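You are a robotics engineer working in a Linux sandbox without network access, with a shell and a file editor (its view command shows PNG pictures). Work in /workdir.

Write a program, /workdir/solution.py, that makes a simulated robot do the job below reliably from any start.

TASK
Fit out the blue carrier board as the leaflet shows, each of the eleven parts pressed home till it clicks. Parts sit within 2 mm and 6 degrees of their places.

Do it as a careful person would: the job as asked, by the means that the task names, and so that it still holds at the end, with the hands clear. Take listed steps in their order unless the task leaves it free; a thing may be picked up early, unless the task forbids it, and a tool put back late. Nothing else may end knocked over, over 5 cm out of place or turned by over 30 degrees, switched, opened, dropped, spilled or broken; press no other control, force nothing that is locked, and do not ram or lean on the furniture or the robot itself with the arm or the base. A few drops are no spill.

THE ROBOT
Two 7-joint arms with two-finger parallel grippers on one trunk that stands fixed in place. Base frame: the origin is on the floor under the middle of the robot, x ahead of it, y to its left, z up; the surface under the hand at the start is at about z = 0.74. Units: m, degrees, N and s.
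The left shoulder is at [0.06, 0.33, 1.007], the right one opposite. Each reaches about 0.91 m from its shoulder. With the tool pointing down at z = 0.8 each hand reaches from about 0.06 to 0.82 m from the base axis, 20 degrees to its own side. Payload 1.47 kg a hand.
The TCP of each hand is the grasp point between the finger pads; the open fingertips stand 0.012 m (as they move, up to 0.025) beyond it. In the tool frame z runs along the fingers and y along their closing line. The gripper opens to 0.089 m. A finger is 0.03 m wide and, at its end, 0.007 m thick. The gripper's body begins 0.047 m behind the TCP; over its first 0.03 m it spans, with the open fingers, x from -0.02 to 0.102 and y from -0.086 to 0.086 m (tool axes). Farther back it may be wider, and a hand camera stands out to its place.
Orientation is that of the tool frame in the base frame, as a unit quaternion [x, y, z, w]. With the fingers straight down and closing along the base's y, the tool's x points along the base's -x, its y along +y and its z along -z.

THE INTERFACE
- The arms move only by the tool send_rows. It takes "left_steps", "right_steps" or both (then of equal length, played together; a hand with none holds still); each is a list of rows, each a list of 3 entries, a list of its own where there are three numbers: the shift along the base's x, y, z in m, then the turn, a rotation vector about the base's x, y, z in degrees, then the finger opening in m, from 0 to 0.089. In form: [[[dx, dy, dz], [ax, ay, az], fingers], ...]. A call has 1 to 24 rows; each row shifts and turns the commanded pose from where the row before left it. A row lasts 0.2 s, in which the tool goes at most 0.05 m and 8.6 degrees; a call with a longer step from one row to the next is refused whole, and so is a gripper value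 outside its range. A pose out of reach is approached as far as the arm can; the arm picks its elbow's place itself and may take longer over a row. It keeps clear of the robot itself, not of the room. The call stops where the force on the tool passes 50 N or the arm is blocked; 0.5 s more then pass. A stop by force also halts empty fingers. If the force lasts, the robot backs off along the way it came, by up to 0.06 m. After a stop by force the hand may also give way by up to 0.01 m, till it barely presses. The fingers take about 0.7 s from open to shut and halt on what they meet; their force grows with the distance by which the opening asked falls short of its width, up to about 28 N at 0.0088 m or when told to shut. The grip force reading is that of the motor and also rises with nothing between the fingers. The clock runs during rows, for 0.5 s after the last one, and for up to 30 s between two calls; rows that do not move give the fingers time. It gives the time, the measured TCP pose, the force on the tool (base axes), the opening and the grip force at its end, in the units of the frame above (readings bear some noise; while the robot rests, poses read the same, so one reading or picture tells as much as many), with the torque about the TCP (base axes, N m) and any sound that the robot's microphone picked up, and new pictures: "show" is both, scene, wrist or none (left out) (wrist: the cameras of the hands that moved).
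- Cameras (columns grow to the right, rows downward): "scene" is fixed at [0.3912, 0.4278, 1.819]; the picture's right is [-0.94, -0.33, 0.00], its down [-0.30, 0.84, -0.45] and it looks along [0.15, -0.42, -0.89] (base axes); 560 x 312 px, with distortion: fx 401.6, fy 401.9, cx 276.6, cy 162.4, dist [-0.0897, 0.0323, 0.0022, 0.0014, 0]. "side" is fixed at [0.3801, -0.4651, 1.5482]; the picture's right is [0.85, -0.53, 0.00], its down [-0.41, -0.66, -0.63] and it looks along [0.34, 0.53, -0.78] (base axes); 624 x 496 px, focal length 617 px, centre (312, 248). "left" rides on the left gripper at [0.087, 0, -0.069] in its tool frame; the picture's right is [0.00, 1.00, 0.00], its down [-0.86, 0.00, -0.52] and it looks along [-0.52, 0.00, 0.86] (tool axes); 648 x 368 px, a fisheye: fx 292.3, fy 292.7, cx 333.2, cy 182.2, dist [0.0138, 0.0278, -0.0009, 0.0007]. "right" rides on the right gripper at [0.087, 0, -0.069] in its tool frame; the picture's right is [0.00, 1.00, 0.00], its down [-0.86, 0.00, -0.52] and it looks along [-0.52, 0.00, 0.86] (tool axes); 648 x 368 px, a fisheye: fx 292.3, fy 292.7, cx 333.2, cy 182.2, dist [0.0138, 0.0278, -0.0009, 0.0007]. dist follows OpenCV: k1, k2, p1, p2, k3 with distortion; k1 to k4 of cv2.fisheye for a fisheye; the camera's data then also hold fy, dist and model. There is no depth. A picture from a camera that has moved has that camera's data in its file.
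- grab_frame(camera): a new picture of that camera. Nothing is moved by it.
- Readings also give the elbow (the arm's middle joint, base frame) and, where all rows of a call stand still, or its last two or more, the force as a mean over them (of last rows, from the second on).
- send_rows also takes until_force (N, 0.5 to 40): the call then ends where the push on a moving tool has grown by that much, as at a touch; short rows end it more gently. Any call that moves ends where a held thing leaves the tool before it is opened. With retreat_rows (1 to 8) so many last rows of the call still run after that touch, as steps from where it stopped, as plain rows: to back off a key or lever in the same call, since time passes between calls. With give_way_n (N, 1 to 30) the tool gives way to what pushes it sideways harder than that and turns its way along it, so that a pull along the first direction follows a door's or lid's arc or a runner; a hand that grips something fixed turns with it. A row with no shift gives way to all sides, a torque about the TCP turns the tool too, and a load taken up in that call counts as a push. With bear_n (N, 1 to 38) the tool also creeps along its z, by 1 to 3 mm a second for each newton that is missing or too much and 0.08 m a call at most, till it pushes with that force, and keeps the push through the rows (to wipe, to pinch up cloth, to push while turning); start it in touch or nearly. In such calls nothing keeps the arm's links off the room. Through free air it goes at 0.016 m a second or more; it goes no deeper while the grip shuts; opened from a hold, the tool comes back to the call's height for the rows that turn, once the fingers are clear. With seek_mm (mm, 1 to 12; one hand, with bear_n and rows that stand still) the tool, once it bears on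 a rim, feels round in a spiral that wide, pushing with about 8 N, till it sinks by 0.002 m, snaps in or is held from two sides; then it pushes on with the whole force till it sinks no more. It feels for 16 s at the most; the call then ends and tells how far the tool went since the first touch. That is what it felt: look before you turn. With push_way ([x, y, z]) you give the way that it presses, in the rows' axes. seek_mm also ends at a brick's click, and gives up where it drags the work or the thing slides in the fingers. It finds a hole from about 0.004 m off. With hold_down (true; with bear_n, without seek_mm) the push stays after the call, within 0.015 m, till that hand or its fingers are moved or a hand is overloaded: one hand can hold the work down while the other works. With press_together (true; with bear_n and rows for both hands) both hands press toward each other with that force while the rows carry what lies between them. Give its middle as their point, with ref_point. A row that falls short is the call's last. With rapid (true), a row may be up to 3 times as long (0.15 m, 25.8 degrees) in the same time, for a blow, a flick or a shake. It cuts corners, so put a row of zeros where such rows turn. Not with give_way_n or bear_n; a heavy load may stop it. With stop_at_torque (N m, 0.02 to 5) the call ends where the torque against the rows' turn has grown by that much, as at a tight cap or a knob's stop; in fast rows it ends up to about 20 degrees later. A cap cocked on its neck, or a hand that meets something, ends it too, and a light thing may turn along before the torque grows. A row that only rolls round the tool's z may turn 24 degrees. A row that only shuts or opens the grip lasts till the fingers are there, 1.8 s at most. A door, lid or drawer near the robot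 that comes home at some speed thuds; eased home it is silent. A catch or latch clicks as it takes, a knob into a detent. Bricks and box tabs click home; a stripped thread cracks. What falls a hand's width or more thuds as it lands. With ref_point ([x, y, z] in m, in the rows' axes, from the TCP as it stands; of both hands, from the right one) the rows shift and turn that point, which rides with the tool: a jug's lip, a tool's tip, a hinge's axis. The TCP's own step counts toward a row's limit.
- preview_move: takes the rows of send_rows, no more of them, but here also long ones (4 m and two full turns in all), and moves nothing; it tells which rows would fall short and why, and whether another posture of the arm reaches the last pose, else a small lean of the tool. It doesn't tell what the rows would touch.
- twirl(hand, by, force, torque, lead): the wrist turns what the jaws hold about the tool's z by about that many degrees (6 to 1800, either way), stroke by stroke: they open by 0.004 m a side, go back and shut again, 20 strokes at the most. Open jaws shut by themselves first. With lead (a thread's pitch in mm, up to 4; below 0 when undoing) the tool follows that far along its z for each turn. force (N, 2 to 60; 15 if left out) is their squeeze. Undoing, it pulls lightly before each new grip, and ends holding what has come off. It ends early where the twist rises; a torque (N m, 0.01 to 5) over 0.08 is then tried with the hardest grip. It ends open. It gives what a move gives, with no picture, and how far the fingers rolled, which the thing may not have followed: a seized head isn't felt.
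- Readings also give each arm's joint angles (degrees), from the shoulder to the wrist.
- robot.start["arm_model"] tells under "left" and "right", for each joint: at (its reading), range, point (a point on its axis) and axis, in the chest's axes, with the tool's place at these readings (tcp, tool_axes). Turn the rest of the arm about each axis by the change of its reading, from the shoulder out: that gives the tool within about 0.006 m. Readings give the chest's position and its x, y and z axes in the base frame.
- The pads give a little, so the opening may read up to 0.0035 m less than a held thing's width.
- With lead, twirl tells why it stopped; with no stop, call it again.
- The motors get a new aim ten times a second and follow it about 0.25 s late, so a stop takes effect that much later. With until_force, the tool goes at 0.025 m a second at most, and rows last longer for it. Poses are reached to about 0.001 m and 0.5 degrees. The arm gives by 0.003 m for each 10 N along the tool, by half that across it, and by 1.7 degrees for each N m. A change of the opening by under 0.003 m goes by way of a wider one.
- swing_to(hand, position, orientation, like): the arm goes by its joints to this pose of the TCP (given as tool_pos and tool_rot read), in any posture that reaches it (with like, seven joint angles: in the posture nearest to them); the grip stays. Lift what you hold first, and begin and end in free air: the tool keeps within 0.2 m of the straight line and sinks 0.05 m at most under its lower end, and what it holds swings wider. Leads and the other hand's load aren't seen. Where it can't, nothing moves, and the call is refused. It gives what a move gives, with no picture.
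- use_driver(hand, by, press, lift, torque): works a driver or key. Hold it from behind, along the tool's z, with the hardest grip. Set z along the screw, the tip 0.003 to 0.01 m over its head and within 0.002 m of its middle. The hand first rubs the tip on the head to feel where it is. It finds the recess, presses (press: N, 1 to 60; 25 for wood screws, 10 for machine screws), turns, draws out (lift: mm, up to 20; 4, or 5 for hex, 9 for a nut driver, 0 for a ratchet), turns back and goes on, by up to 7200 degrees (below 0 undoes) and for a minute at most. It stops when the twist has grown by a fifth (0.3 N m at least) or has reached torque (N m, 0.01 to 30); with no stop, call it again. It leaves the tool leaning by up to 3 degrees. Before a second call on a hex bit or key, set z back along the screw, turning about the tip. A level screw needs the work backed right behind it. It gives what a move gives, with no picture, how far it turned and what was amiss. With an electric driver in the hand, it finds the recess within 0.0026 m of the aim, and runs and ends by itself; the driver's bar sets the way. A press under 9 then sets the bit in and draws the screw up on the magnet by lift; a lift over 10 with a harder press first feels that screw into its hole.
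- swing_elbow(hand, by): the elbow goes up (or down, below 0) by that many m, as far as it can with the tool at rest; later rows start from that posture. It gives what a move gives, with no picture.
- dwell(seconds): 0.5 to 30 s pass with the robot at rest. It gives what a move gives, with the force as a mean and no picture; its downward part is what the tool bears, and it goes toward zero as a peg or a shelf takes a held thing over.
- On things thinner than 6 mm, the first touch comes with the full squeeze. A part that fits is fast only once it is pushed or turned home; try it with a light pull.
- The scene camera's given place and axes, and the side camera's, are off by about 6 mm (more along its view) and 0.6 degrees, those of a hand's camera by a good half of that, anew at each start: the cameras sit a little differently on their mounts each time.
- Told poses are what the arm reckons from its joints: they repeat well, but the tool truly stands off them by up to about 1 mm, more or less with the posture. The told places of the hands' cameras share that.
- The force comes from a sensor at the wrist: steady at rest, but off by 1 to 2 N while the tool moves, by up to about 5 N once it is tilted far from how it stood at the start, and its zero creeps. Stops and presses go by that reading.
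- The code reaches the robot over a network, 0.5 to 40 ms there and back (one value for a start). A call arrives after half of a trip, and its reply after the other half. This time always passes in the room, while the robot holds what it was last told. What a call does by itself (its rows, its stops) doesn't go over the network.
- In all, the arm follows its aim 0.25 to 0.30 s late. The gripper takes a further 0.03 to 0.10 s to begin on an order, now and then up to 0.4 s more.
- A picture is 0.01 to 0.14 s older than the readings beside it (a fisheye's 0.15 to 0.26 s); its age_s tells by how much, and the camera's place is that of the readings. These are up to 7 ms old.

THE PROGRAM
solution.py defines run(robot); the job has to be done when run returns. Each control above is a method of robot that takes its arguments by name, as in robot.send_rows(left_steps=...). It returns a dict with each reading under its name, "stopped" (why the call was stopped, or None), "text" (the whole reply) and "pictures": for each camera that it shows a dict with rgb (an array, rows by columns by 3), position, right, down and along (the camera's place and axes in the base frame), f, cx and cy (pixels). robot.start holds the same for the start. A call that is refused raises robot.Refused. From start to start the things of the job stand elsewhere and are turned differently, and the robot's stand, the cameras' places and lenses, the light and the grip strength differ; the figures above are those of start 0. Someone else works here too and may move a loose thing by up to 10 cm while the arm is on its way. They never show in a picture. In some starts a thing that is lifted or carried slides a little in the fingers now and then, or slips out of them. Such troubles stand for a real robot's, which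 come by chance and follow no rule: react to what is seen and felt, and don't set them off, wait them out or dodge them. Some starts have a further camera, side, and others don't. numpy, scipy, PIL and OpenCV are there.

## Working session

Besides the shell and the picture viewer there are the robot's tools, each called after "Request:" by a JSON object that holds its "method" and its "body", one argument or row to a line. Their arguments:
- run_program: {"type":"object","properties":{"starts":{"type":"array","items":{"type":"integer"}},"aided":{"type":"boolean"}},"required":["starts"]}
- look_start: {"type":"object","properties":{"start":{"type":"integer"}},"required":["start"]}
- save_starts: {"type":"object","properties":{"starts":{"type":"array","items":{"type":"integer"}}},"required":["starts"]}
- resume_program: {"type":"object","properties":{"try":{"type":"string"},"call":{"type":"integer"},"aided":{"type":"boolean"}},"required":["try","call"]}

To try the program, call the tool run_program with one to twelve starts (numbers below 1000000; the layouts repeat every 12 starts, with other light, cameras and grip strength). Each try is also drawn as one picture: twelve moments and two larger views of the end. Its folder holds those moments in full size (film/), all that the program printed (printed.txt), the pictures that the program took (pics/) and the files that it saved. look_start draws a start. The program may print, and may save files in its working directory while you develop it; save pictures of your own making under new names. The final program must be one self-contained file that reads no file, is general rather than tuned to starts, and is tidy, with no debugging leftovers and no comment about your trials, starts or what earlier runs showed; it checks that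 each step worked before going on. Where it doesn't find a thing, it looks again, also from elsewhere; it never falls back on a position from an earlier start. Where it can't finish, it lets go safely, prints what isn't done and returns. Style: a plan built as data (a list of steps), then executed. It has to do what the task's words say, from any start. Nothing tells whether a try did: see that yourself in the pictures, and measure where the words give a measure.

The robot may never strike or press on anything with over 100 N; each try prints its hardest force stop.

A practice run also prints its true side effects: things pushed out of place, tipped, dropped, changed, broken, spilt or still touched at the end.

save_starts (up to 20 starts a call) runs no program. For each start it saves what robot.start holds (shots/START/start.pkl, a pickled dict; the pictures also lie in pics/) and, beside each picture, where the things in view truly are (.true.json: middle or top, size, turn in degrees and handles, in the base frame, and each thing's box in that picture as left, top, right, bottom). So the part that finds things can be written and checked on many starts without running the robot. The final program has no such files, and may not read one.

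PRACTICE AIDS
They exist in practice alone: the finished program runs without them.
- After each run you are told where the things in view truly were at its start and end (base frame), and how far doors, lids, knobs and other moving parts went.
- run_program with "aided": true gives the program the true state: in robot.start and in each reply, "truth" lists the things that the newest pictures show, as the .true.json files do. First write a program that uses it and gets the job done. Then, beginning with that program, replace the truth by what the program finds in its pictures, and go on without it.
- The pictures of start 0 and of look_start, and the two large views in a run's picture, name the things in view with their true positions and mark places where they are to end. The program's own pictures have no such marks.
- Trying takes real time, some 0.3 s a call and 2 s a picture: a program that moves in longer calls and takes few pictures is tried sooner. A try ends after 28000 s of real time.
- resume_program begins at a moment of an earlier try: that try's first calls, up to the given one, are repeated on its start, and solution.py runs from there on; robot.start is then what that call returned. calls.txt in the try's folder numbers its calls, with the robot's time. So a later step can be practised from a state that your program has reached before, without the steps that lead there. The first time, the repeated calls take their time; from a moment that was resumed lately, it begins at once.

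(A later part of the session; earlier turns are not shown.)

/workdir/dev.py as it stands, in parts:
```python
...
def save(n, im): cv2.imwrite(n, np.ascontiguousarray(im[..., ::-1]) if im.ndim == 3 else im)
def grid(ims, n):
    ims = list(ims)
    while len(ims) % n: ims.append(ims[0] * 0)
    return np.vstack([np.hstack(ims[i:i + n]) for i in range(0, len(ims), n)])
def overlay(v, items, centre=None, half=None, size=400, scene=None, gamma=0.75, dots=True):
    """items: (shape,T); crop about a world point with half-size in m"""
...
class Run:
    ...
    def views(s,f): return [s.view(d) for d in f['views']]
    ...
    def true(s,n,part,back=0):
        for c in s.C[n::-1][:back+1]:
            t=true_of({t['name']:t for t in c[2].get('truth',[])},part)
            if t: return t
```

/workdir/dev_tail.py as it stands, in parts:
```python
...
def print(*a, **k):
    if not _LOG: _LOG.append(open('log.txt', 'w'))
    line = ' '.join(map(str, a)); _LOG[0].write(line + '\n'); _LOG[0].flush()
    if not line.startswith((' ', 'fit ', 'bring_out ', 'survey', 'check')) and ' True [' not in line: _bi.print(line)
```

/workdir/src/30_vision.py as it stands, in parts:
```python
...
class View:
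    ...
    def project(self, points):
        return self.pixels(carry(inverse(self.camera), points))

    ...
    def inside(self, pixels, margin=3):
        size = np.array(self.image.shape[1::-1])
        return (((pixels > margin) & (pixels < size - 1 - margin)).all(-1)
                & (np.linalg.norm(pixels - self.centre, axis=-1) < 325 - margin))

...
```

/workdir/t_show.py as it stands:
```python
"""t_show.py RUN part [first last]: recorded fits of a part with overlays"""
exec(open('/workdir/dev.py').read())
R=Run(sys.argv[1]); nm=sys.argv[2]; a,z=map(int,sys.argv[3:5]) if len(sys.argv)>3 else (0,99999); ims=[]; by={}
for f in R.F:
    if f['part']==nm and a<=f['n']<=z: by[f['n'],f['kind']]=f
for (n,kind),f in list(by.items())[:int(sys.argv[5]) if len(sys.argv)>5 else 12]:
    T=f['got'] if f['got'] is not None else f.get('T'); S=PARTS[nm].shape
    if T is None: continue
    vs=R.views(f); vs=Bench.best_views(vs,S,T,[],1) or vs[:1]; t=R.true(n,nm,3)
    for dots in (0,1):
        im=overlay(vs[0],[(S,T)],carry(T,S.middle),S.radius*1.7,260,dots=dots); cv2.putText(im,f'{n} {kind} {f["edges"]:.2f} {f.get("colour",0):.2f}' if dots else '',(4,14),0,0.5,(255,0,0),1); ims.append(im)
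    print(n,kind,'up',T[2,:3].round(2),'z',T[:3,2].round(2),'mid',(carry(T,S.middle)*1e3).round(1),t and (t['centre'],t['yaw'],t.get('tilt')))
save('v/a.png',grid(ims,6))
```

```bash
cd /workdir && cat > t_lost.py <<'E'
"""t_lost.py RUN:part:first ...: views of the true place in the first finds after call `first`"""
exec(open('/workdir/dev.py').read())
ims=[]
for a in sys.argv[1:]:
    run,nm,n=a.split(':'); R=Run(run); n=int(n); fs=[f for f in R.F if f['part']==nm and f['kind']=='find' and f['n']>n][:3]
    t=R.true(fs[-1]['n'],nm,200); print(a,t,[f['n'] for f in fs]); c=np.array(t['centre']); vs=[v for f in fs for v in R.views(f)]
    vs=sorted((v for v in vs if v.inside(v.project(c),25)),key=lambda v:np.linalg.norm(v.eye-c))[:6]
    ims+=[overlay(v,[],c,0.05,260) for v in vs]+[np.zeros((260,260,3),np.uint8)]*(6-len(vs))
save('v/a.png',grid(ims,6))
E
python3 t_lost.py "021_start116:orange module:472" "021_start111:cooler:519" "021_start111:clock:1905" "021_start116:clock:2478" "021_start116:green module:271"; sed -n '/^fit cooler/,/^fit radio/p' runs/021_start111/log.txt | grep -v '^radio\|^clock' | head -30
```

```text
021_start116:orange module:472 {'name': 'orange node module', 'centre': [0.669, -0.038, 0.779], 'size': [0.008, 0.066, 0.047], 'yaw': -90.0, 'tilt': 36, 'foot_top_z': [0.758, 0.801]} [501, 549, 570]
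021_start111:cooler:519 {'name': 'copper chip cooler', 'centre': [0.272, 0.002, 0.749], 'size': [0.03, 0.03, 0.018], 'yaw': 46.0, 'tilt': 180, 'foot_top_z': [0.74, 0.758]} [546, 597, 617]
021_start111:clock:1905 {'name': 'clock card', 'centre': [0.608, -0.1, 0.746], 'size': [0.007, 0.026, 0.034], 'yaw': -90.0, 'tilt': 82, 'foot_top_z': [0.739, 0.752]} [1931, 1985, 2005]
021_start116:clock:2478 {'name': 'clock card', 'centre': [0.626, -0.19, 0.758], 'size': [0.007, 0.026, 0.034], 'yaw': -33.0, 'tilt': 90, 'foot_top_z': [0.754, 0.761]} [2504, 2553, 2573]
021_start116:green module:271 {'name': 'green node module', 'centre': [0.704, 0.124, 0.758], 'size': [0.008, 0.066, 0.047], 'yaw': -69.0, 'tilt': 90, 'foot_top_z': [0.754, 0.762]} [297, 328, 359]
fit cooler
  [call 505 t 784 real 986]
  seen from above: 0.74 0.74 0.74 0.74 [-0.3 -0.8 -0.   0.2  0.1 -0.3]
  right grip press_home 0.5 play 7 [-0.5  0.1  0.1  0.1 -0.  -0.2]
  width 30.0 30.0 [0.  0.2 0.2]
DROP cooler 0.56 [0.4657 0.0426 0.8694] call 519
the cooler slipped in the fingers
cooler: 0.07 False [0.4664 0.0422 0.8348]
cooler: 0.22 False [0.2728 0.0017 0.7575]
cooler: 0.20 True [0.2729 0.002  0.7575]
  seen from above: 0.39 0.09 0.39 0.09 [-0.5 -1.9  0.  -0.1  0.4 -0.6]
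the cooler is not where it was
   #623 send_rows: right hand out of reach, approached as far as the arm can: row 1 (row 1: the arm would meet the other arm; short by 0.005 m and 0.0 degrees)
cooler: 0.20 False [0.2729 0.002  0.7575]
cooler: 0.22 False [0.2727 0.0016 0.7575]
cooler: 0.19 False [0.2728 0.0021 0.7575]
cooler: 0.17 False [0.2728 0.0015 0.7575]
cooler: 0.19 True [0.2729 0.0021 0.7575]
  seen from above: 0.35 0.05 0.35 0.05 [-0.  -1.8  0.   0.4  0.7 -0.8]
the cooler is not where it was
   #793 send_rows: right hand out of reach, approached as far as the arm can: row 2 (row 2: the arm would meet the other arm; short by 0.006 m and 0.0 degrees)
cooler: 0.20 False [0.273  0.0021 0.7575]
cooler: 0.22 False [0.273  0.0015 0.7575]
cooler: 0.19 False [0.2729 0.002  0.7575]
cooler: 0.20 True [0.2722 0.0019 0.7575]
REFUSED swing_to it found no way there; nothing moved
REFUSED swing_to it found no way there; nothing moved
the left arm finds no way to [ 0.24 -0.03  0.81]
cooler: 0.19 False [0.2728 0.0021 0.7575]
cooler: 0.21 False [0.2729 0.0015 0.7575]
```

View /workdir/v/a.png

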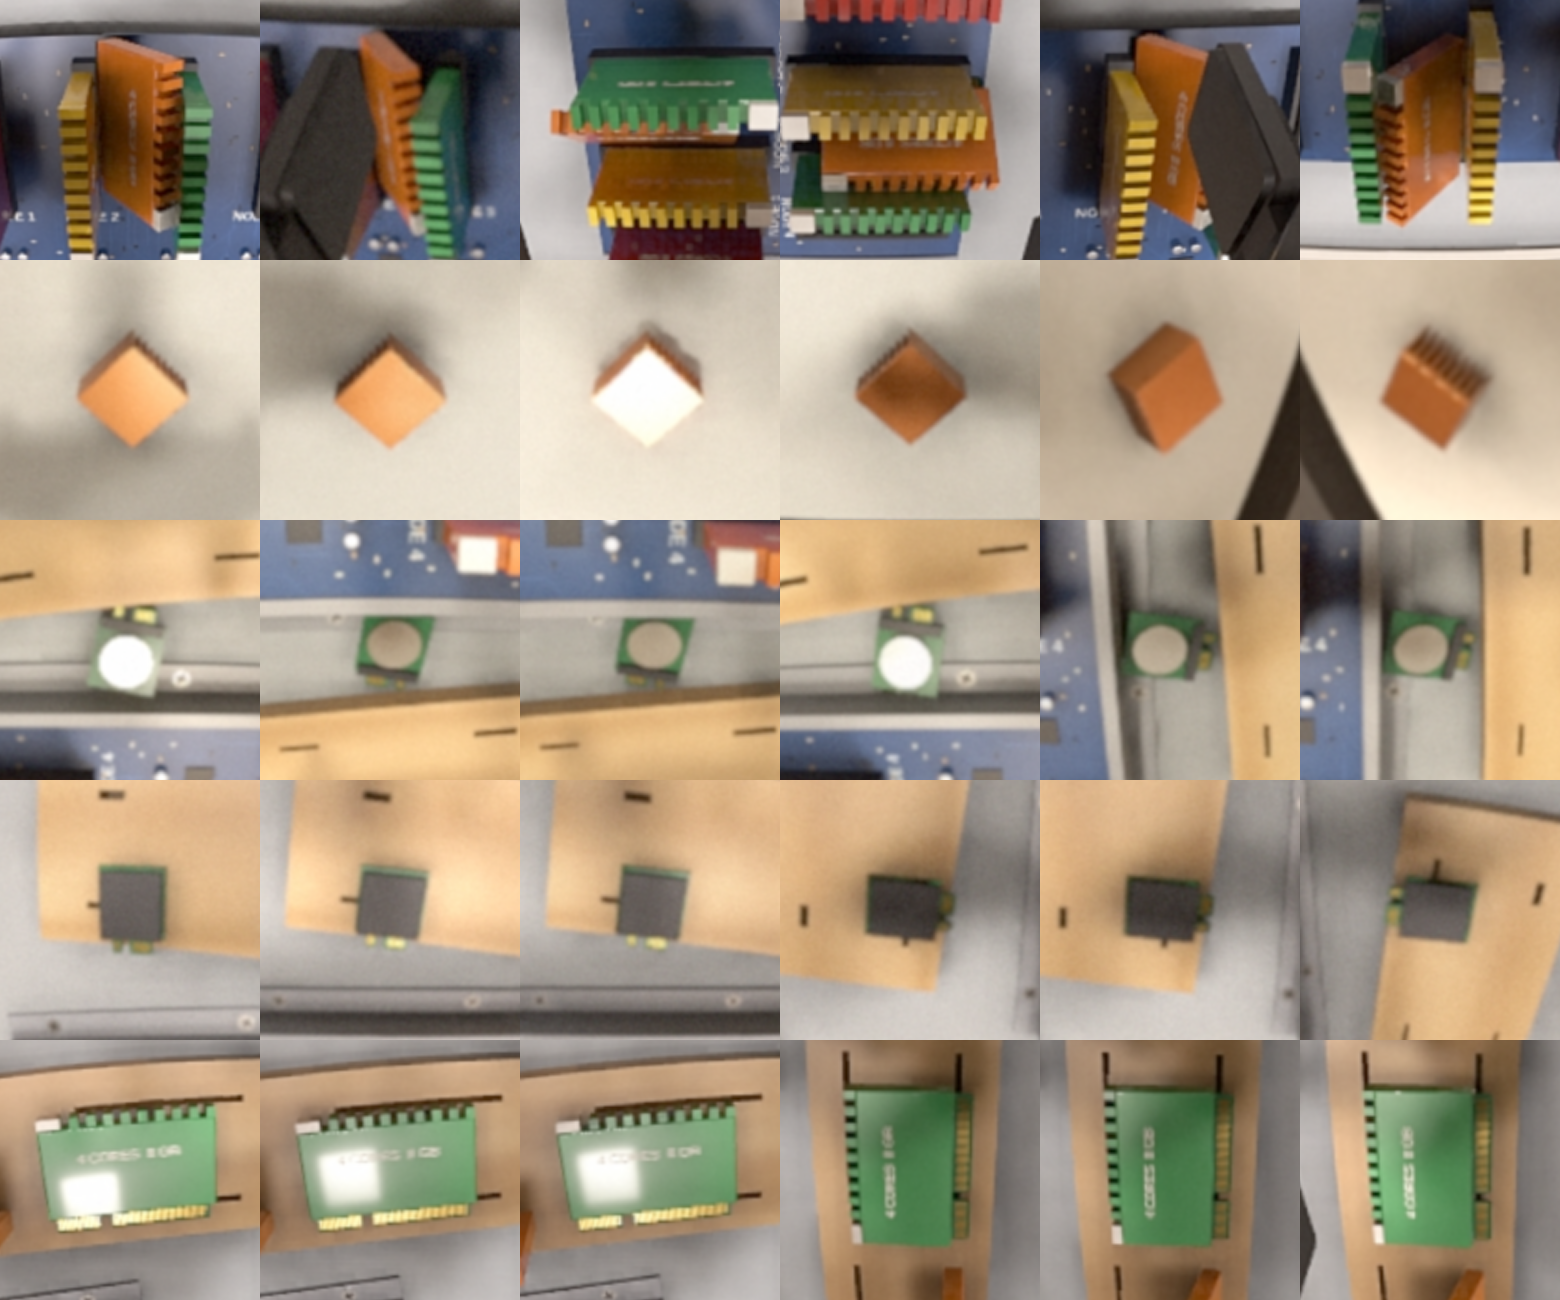

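```bash
cd /workdir && python3 t_show.py 021_start111 clock 1905 2080 6; cp v/a.png v/b.png;  python3 t_show.py 021_start116 clock 2478 2640 6; cp v/a.png v/c.png; python3 t_show.py 021_start116 "green module" 280 420 6; python3 -c "
import cv2,numpy as np
cv2.imwrite('v/a.png',np.vstack([cv2.imread('v/%s.png'%k) for k in 'bca']))"; sed -n '/^fit green/,/^fit orange/p' runs/021_start116/log.txt | grep -v '^     \[' | cut -c1-120
```

```text
1931 find up [-0.04 -1.    0.03] z [ 0.   -1.    0.03] mid [538.1  34.1 766.4] ([0.608, -0.1, 0.746], -90.0, 82)
1985 find up [-0.03 -0.99  0.13] z [0.17 0.98 0.13] mid [ 608.9 -100.2  744.6] ([0.608, -0.1, 0.746], -90.0, 82)
2005 find up [0.02 0.05 1.  ] z [ 0.05 -0.01  1.  ] mid [705.8  13.4 756.5] ([0.608, -0.1, 0.746], -90.0, 82)
2055 find up [ 0.05 -0.98  0.21] z [0.15 0.97 0.21] mid [ 608.8 -100.6  744. ] ([0.608, -0.1, 0.746], -90.0, 82)
2075 find up [-0.03 -0.97  0.24] z [0.17 0.96 0.24] mid [ 608.6 -100.4  745.2] ([0.608, -0.1, 0.746], -90.0, 82)
2504 find up [-0.    1.   -0.02] z [-0.11 -0.99 -0.02] mid [ 625.9 -190.1  756.3] ([0.626, -0.19, 0.758], -33.0, 90)
2553 find up [-0.05 -1.    0.01] z [-0.11 -0.99  0.01] mid [ 625.8 -189.8  756.5] ([0.626, -0.19, 0.758], -33.0, 90)
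2573 find up [ 0.02  1.   -0.01] z [-0.11 -0.99 -0.01] mid [ 625.9 -190.   756.8] ([0.626, -0.19, 0.758], -33.0, 90)
2625 find up [ 0.05  1.   -0.05] z [-0.09 -0.99 -0.05] mid [ 626.  -190.   755.8] ([0.626, -0.19, 0.758], -33.0, 90)
2630 glance up [ 0.04  1.   -0.03] z [-0.11 -0.99 -0.03] mid [ 625.8 -190.1  755.9] ([0.626, -0.19, 0.758], -33.0, 90)
297 find up [-0.   -1.    0.01] z [0.02 1.   0.01] mid [703.9 124.2 757.3] ([0.704, 0.124, 0.758], -68.0, 90)
302 glance up [-0.01 -1.    0.01] z [0.02 1.   0.01] mid [703.5 124.  757.3] ([0.704, 0.124, 0.758], -68.0, 90)
328 find up [ 0.   -1.    0.02] z [0.02 1.   0.02] mid [703.8 124.4 757.2] ([0.704, 0.124, 0.758], -68.0, 90)
333 glance up [-0.   -1.    0.02] z [0.02 1.   0.02] mid [703.4 124.6 757.2] ([0.704, 0.124, 0.758], -68.0, 90)
359 find up [-0.   -1.    0.02] z [0.02 1.   0.02] mid [704.  124.3 756.9] ([0.704, 0.124, 0.758], -69.0, 90)
405 find up [ 0.   -1.    0.01] z [0.03 1.   0.01] mid [704.  124.  756.8] ([0.704, 0.124, 0.758], -69.0, 90)
fit green module
  [call 257 t 413 real 563]
  seen from above: 0.80 0.51 0.80 0.51 [-0.1  1.9  0.  -0.4 -0.2 -1.4]
  left grip press_home 0.6 play 7 [ 0.6 -0.2  0.2  0.2 -0.  -0. ]
  width 8.0 8.4 [ 0.2  0.7 -0.3]
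DROP green module 0.25 [0.6999 0.0962 0.8902] call 271
the green module slipped in the fingers
green module: 0.42 True [0.7034 0.1077 0.7571]
  seen from above: 0.58 0.57 0.58 0.57 [-0.3 -0.2 -0.   0.3  0.1  0.3]
  left grip hand_over 0.6 play 7 [ 0.4 -0.8 24.4  0.2 -0.  -0.2]
the fingers did not get down to the green module
green module: 0.29 True [0.7033 0.1079 0.7569]
  seen from above: 0.56 0.42 0.56 0.42 [-0.4  0.2  0.   0.   0.3  0.4]
  left grip hand_over 0.9 play 4 [ 0.1 -0.7 25.3  0.   0.3 -0.1]
the fingers did not get down to the green module
green module: 0.24 False [0.7035 0.1079 0.7565]
green module: 0.25 True [0.7033 0.1075 0.7567]
orange module: 0.39 True [0.6213 0.1078 0.7531]
clock: 0.16 True [ 0.6362 -0.1917  0.7531]
radio: 0.29 True [ 0.63   -0.2328  0.7531]
  seen from above: 0.60 0.31 0.60 0.31 [-0.3  0.4  0.   0.5  0.4  0.4]
  left grip hand_over 1.4 play 7 [-0.1 -0.2  0.4  0.1  0.1 -0. ]
  width 65.7 66.0 [-0.1  0.6 -0.4]
  in the giving hand: 0.58 0.28 [ 0.   2.6 -2.  -0.   0.2 -0. ]
  right grip press_home 0.4 play 7 [-0.2 -0.1 -0.9 -0.  -0.2  0.1]
  width 8.0 8.4 [-0.3 -0.1  0.6]
  face on: 0.65 0.28 [-0.1 -0.  -0.4  0.2 -0.5 -0.1]
  aim: board 0.48 [-0.   0.1  0.2 -0.  -0.  -0.1]
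  green module seated: 0.64 0.68 [-0.  -0.1  0.4  0.1 -0.  -0.1]
fit orange module
```

View /workdir/v/a.png

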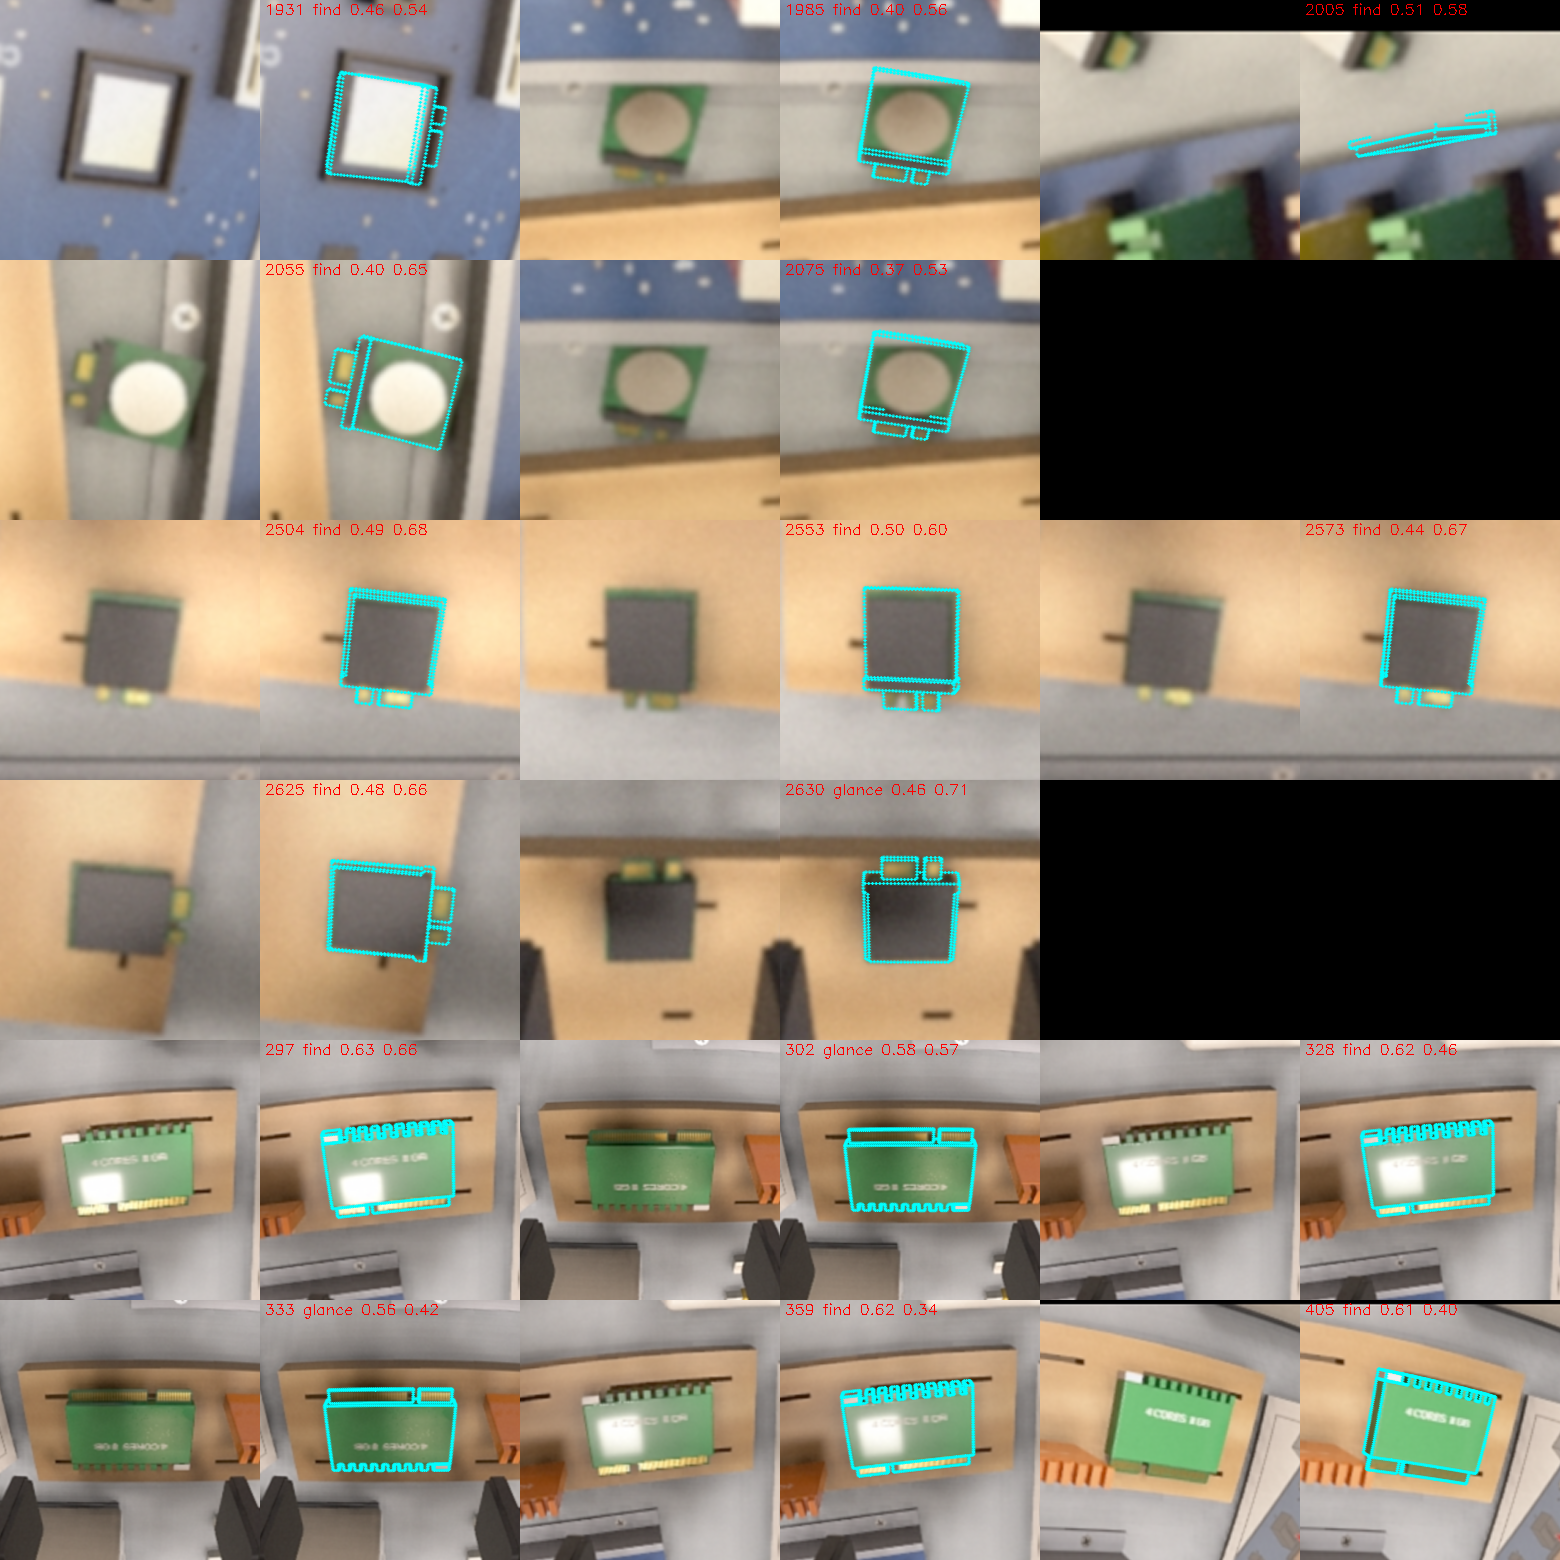

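```bash
cd /workdir && wc -l src/*.py && cat src/10_geometry.py src/20_models.py src/25_parts.py
```

```text
  206 src/10_geometry.py
   54 src/20_models.py
   90 src/25_parts.py
  261 src/30_vision.py
   89 src/35_search.py
  276 src/40_arm.py
  244 src/50_bench.py
  133 src/55_grips.py
  440 src/60_job.py
 1793 total
"""Fits out the carrier board: finds the eleven parts, stands up those that lie, and presses each home."""
import contextlib
import itertools
from dataclasses import dataclass, field

import cv2
import numpy as np
from scipy import ndimage
from scipy.spatial.transform import Rotation

MM = 0.001
DEG = np.pi / 180
EX, EY, EZ = np.eye(3)


class Trouble(Exception):
    """A step did not work out as it should."""


# ---------------------------------------------------------------- poses (4 x 4 matrices)

def spin(axis, angle):
    """The matrix of a turn about a unit axis, in radians."""
    x, y, z = axis
    cross = np.array([[0, -z, y], [z, 0, -x], [-y, x, 0]])
    return np.eye(3) + np.sin(angle) * cross + (1 - np.cos(angle)) * cross @ cross


def pose(place=(0, 0, 0), axes=None):
    T = np.eye(4)
    T[:3, 3] = place
    if axes is not None:
        T[:3, :3] = axes
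    return T


def turned(axis, degrees):
    return pose(axes=spin(axis, degrees * DEG))


def inverse(T):
    return pose(-T[:3, :3].T @ T[:3, 3], T[:3, :3].T)


def carry(T, points):
    return points @ T[:3, :3].T + T[:3, 3]


def shifted(T, by):
    """The pose moved along the base axes."""
    return pose(T[:3, 3] + by, T[:3, :3])


def twist(v):
    """The pose given by a shift and a rotation vector."""
    angle = np.linalg.norm(v[3:])
    return pose(v[:3], spin(v[3:] / angle, angle) if angle > 1e-12 else None)


def nudged(T, v):
    """The pose shifted and turned about its own origin, along the outer axes."""
    return pose(T[:3, 3] + v[:3], twist(v)[:3, :3] @ T[:3, :3])


def difference(A, B):
    """The shift and rotation vector that nudge pose A into pose B."""
    return np.r_[B[:3, 3] - A[:3, 3], Rotation.from_matrix(B[:3, :3] @ A[:3, :3].T).as_rotvec()]


def gap(A, B):
    """How far two poses are apart, in m and degrees."""
    v = difference(A, B)
    return np.linalg.norm(v[:3]), np.linalg.norm(v[3:]) / DEG


def unit(v):
    return v / (np.linalg.norm(v, axis=-1, keepdims=True) + 1e-12)


def aligned(T, pivot, direction):
    """The pose turned about a point of its own till its nearest axis lies along a direction."""
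    parts = direction @ T[:3, :3]
    axis = np.abs(parts).argmax()
    normal = np.cross(T[:3, axis] * np.sign(parts[axis]), direction)
    R = spin(unit(normal), np.arcsin(np.linalg.norm(normal))) @ T[:3, :3]
    return pose(carry(T, pivot) - R @ pivot, R)


def spread(shift_mm, turn_deg):
    """Standard deviations of a pose."""
    return np.r_[np.ones(3) * shift_mm * MM, np.ones(3) * turn_deg * DEG]


# ---------------------------------------------------------------- shapes

COLOURS = {
    "table": (190, 190, 190), "pcb": (72, 93, 142), "black": (46, 46, 46), "chip": (75, 74, 74),
    "cream": (225, 218, 200), "white": (240, 245, 250), "steel": (160, 160, 160), "mirror": (200, 202, 205),
    "red": (200, 80, 70), "yellow": (225, 205, 90), "green": (85, 160, 90), "orange": (225, 145, 85),
    "blue": (85, 126, 205), "purple": (145, 98, 172), "grey": (150, 149, 148), "gold": (185, 155, 85),
    "copper": (165, 102, 66), "wood": (207, 163, 109), "card": (66, 108, 72), "navy": (61, 82, 138),
    "finger": (35, 34, 33), "coin": (180, 180, 180), "unknown": (128, 128, 128),
}
PAINT = {name: index for index, name in enumerate(COLOURS)}
SHADES = np.log((np.array(list(COLOURS.values())) + 12) / 202.0)
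TINT = unit(np.array([[2, -1, -1], [0, 1, -1]])).T


def box(x, y, z, colour):
    """A box in mm; x and y are each a (from, to) pair or a width about zero."""
    x, y = [(-a / 2, a / 2) if np.isscalar(a) else a for a in (x, y)]
    return (x[0], y[0], z[0]), (x[1], y[1], z[1]), colour


def about(middle, width):
    return middle - width / 2, middle + width / 2


class Shape:
    """Coloured boxes, with sample points on their edges and faces."""

    def __init__(self, boxes, step=1.5):
        self.low = np.array([b[0] for b in boxes]) * MM
        self.high = np.array([b[1] for b in boxes]) * MM
        self.paint = np.array([PAINT[b[2]] for b in boxes])
        self.bounds = np.array([self.low.min(0), self.high.max(0)])
        self.middle = self.bounds.mean(0)
        self.radius = np.linalg.norm(self.bounds[1] - self.middle)
        self.corners = np.array([c for a, b in zip(self.low, self.high) for c in itertools.product(*zip(a, b))])
        if step:
            self.edges, self.ways = self._sample_edges(step * MM)
            self.faces = self._sample_faces(2 * step * MM)

    @staticmethod
    def _ticks(a, b, step):
        count = max(1, round((b - a) / step))
        return a + (np.arange(count) + 0.5) * (b - a) / count

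    def _sample_edges(self, step):
        points, ways = [], []
        for low, high in zip(self.low, self.high):
            for axis in np.flatnonzero(high - low > step):
                spans = list(zip(low, high))
                spans[axis] = self._ticks(low[axis], high[axis], step)
                new = list(itertools.product(*spans))
                points += new
                ways += [np.eye(3)[axis]] * len(new)
        return np.array(points), np.array(ways)

    def _sample_faces(self, step):
        points = []
        for low, high in zip(self.low, self.high):
            for axis in range(3):
                spans = [self._ticks(a, b, step) for a, b in zip(low, high)]
                spans[axis] = (low[axis], high[axis])
                points += itertools.product(*spans)
        return np.array(points)

    def hit(self, eye, rays):
        """Distance, paint and face axis where unit rays first meet the shape."""
        scale = 1 / np.where(np.abs(rays) < 1e-9, 1e-9, rays)
        entry, near, far = [], -np.inf, np.inf
        for axis in range(3):
            a = np.outer(scale[:, axis], self.low[:, axis] - eye[axis])
            b = np.outer(scale[:, axis], self.high[:, axis] - eye[axis])
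            entry.append(np.minimum(a, b))
            near, far = np.maximum(near, entry[-1]), np.minimum(far, np.maximum(a, b))
        near[(near > far) | (near < 0)] = np.inf
        rows, first = np.arange(len(rays)), near.argmin(1)
        return near[rows, first], self.paint[first], np.argmax([e[rows, first] for e in entry], 0)

    def headroom(self, points, way):
        """How far points can go along a way till the first enters the shape; below zero if it has gone too far."""
        scale = 1 / np.where(np.abs(way) < 1e-9, 1e-9, way)
        near, far = -np.inf, np.inf
        for axis in range(3):
            a, b = (np.subtract.outer(side[:, axis], points[:, axis]) * scale[axis] for side in (self.low, self.high))
            near, far = np.maximum(near, np.minimum(a, b)), np.minimum(far, np.maximum(a, b))
        return near[near < far].min(initial=np.inf)

    def clearance(self, points):
        """The distance of each point from the shape; below zero inside it."""
        out = np.maximum(self.low - points[:, None], points[:, None] - self.high)
        return (np.linalg.norm(np.maximum(out, 0), axis=2) + np.minimum(out.max(2), 0)).min(1)


def within_reach(shape, T, point, reach):
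    return np.linalg.norm(carry(T, shape.middle) - point) < shape.radius + reach


def trace(scene, eye, points):
    """Distance, paint and a face tag of what is seen toward each point; a scene lists (shape, pose)."""
    rays = unit(points - eye)
    depth = np.full(len(rays), np.inf)
    paint, tag = np.full(len(rays), PAINT["table"]), np.full(len(rays), -1)
    for index, (shape, T) in enumerate(scene):
        to_middle = carry(T, shape.middle) - eye
        near = np.flatnonzero(to_middle @ to_middle - (rays @ to_middle) ** 2 < shape.radius ** 2)
        if len(near):
            distance, colour, axis = shape.hit(carry(inverse(T), eye), rays[near] @ T[:3, :3])
            first = distance < depth[near]
            near = near[first]
            depth[near], paint[near], tag[near] = distance[first], colour[first], (index * 3 + axis)[first]
    return depth, paint, tag


# ---------------------------------------------------------------- the hand

CAMERA = pose((0.087, 0, -0.069), np.array([[0, 1, 0], [-0.8562, 0, -0.5166], [-0.5166, 0, 0.8562]]).T)
DOWN = np.diag([-1.0, 1.0, -1.0])
PALM = [box((-25, 35), 106, (-170, -45), "unknown"), box((-58, -25), 80, (-170, -78), "unknown"),
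        box((35, 102), 64, (-110, -47), "unknown")]


def tip_length(opening):
    """How far the fingertips stand beyond the TCP; they swing on an arc."""
    return np.sqrt(0.0544 ** 2 - (opening / 2 - 0.009) ** 2) - 0.029


def finger_boxes(opening):
    tip, half = tip_length(opening) / MM, opening / 2 / MM
    boxes = []
    for sign in (-1, 1):
        def span(a, b):
            return sorted((sign * (half + a), sign * (half + b)))
        boxes += [box(28.4, span(0, 1.5), (tip - 37.6, tip), "finger"),
                  box(30, span(1.5, 7.7), (tip - 38, tip), "finger"),
                  box(19, span(7.7, 12.8), (tip - 38, tip - 8), "finger"),
                  box(32, span(1, 20), (tip - 56, tip - 37), "unknown"),
                  box(32, span(max(-8, 6 - half), 42), (tip - 80, tip - 49), "unknown")]
    return boxes


# ---------------------------------------------------------------- the bench

def board_boxes():
    boxes = [box(229, 171, (-1.6, 0), "pcb")]
    for y in (60, 20, -20, -60):
        boxes += [box(about(70, 72), about(y, 9.4), (0, 9), "black"), box(about(-8, 12.4), about(y, 12.4), (0, 0.05), "chip")]
    boxes += [box(about(-84, 45.2), about(60, 9.8), (0, 9.5), "cream"), box(about(-92, 24), about(20, 17), (0, 10.3), "black"),
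              box(about(-92, 21.8), about(-20, 8), (0, 10.3), "black"), box(about(-92, 21.8), about(-60, 8), (0, 10.3), "black"),
              box(about(-47, 23.2), about(-20, 8.6), (0, 8.4), "cream"), box(about(-47, 13.7), about(-60, 7.4), (0, 9.4), "steel"),
              box(about(-50, 23.8), about(26, 23.8), (0, 1.5), "mirror"),
              box((-67.5, -65.2), about(26, 35), (0, 3.5), "black"), box((-34.8, -32.5), about(26, 35), (0, 3.5), "black"),
              box(about(-50, 35), (8.5, 10.8), (0, 3.5), "black"), box(about(-50, 35), (41.2, 43.5), (0, 3.5), "black"),
              box(229, (85.5, 91.4), (-20, 0.2), "steel"), box(229, (-91.4, -85.5), (-20, 0.2), "steel"),
              box(229, (91, 103), (-20, -18), "steel"), box(229, (-103, -91), (-20, -18), "steel")]
    return boxes


TABLE_HEIGHT, BOARD_HEIGHT, HOLDER_HEIGHT = 0.74, 0.02, 0.014
BOARD = Shape(board_boxes(), 3)
UNDER_BOARD = Shape([box(210, 171, (-25, 0), "unknown")], 0)
HOLDERS = {Shape([box(length, 72, (0, HOLDER_HEIGHT / MM), "wood")], 3): slots
           for length, slots in ((275, (-92, -2.5, 2.5, 92)), (140, (-40, 40)))}
LEAFLET = Shape([box((0, 3), 420, (0, 14), "white"), box((0, 3), (-210, -203), (14, 90), "white"), box((0, 3), (203, 210), (14, 90), "white"),
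                 box((0, 3), 406, (14, 90), "unknown"), box((0, 3), 420, (90, 300), "unknown")], 5)
CASE = Shape([box(93, 34, (0, 82), "cream")], 3)


# ---------------------------------------------------------------- the parts
# Each is drawn as it sits on the board: the origin is in the middle of its shoulder, and its contacts point down.

def module_boxes(colour):
    return ([box((-32.7, 33), 8, (0, 35.6), colour), box((-32.5, -23.8), 8, (35.6, 40), "white"),
             box((-31, -14.5), 1.6, (-7, 0), "gold"), box((-11.5, 31), 1.6, (-7, 0), "gold")]
            + [box(about(31.2 - 6.23 * k, 3.4), 8, (35.6, 40), colour) for k in range(9)])


def fuse_boxes(colour):
    return [box(18.3, 5, (0, 12.5), colour), box(19.2, 6, (12.5, 15), colour),
            box((-7.4, -1.9), 1.4, (-6.7, 0), "mirror"), box((1.9, 7.4), 1.4, (-6.7, 0), "mirror")]


def cooler_boxes():
    return [box(30, 30, (0, 3), "copper")] + [box(about(3.57 * k, 1.4), 30, (3, 18), "copper") for k in range(-4, 5)]


def relay_boxes():
    return [box(22.6, 15.6, (0, 25.9), "grey"), box((-8.2, -1.8), 1.6, (-7, 0), "gold"), box((4.4, 8.1), 1.6, (-7, 0), "gold")]


def power_boxes():
    return [box(42, 1.6, (3, 30), "card"), box(42, 10, (0, 4), "chip"), box(40, (0.8, 5), (4, 29.5), "mirror"),
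            box((-17.5, 5.5), 1.6, (-7, 0), "gold"), box((9.5, 17.5), 1.6, (-7, 0), "gold"),
            box((3.8, 18.2), (-6.5, -0.8), (9, 25), "grey")] + [box(about(x, 4), (-5.2, -0.8), (4, 26), "navy") for x in (-16.7, -9.7, -2.7)]


def clock_boxes():
    return [box(26, 1.6, (3, 28), "card"), box(26, 6, (0, 3), "black"), box(23.6, (0.8, 3), (3, 27), "black"),
            box(19, (-3.8, -0.8), (9, 23), "coin"), box(12, (-3.8, -0.8), (6, 26), "coin"),
            box((-8, 1.5), 1.6, (-6, 0), "gold"), box((3.5, 8), 1.6, (-6, 0), "gold")]


def radio_boxes():
    return [box(15.6, 7.7, (0, 31.8), "purple"), box(8, 2.4, (-7, 0), "mirror")]


@dataclass(eq=False)
class Part:
    """A part, its seat on the board, and how far above its shoulder the fingertips end when they fit it."""
    name: str
    shape: Shape
    seat: np.ndarray
    tips: float
    slotted: bool = False
    reversible: bool = False
    stances: tuple = (0, 1)
    rib: float = 0.0
    pose: np.ndarray = None
    last: np.ndarray = None
    clicked: bool = False
    home: bool = False
    misses: list = field(default_factory=list)

    def __post_init__(self):
        low, high = np.maximum(self.shape.bounds[0], [-1, -1, 0]), self.shape.bounds[1]
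        self.body = Shape([(low / MM, high / MM, "unknown")], 0)
        ticks = [np.arange(a + 0.5 * MM, b, MM) for a, b in zip(low, high)]
        self.sections = [np.array(list(itertools.product(*ticks[:k], [self.body.middle[k]], *ticks[k + 1:]))) for k in range(3)]
        middle = pose(self.body.middle)
        self.turns = [middle @ pose(axes=R) @ inverse(middle) for R in Rotation.create_group("O").as_matrix().round()
                      if np.allclose(np.abs(R) @ (high - low), high - low, rtol=0.16)]

    def lose(self):
        """Its place no longer counts as known."""
        if self.pose is not None:
            self.last, self.pose, self.home = self.pose, None, False

    def alike(self, T):
        """The poses that come to the same as this one."""
        return [T, T @ turned(EZ, 180)] if self.reversible else [T]


def make_parts():
    def part(name, boxes, seat, tips, **kind):
        return Part(name, Shape(boxes, 1.0), pose(np.array(seat) * MM), tips * MM, **kind)

    parts = [part(f"{colour} module", module_boxes(colour), (70, y, 10.1), 15, slotted=True, rib=6.23 * MM)
             for colour, y in (("red", 60), ("yellow", 20), ("green", -20), ("orange", -60))]
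    parts += [part("cooler", cooler_boxes(), (-50, 26, 1.5), 7, reversible=True, stances=(2,), rib=3.57 * MM),
              part("radio", radio_boxes(), (-47, -60, 9.4), 15, slotted=True, reversible=True),
              part("clock", clock_boxes(), (-47, -20, 9.0), 11, slotted=True),
              part("relay", relay_boxes(), (-92, 20, 10.2), 13),
              part("power module", power_boxes(), (-84, 60, 9.3), 14),
              part("blue fuse", fuse_boxes("blue"), (-92, -60, 10.2), 7.5, reversible=True),
              part("red fuse", fuse_boxes("red"), (-92, -20, 10.2), 7.5, reversible=True)]
    return {p.name: p for p in parts}
```

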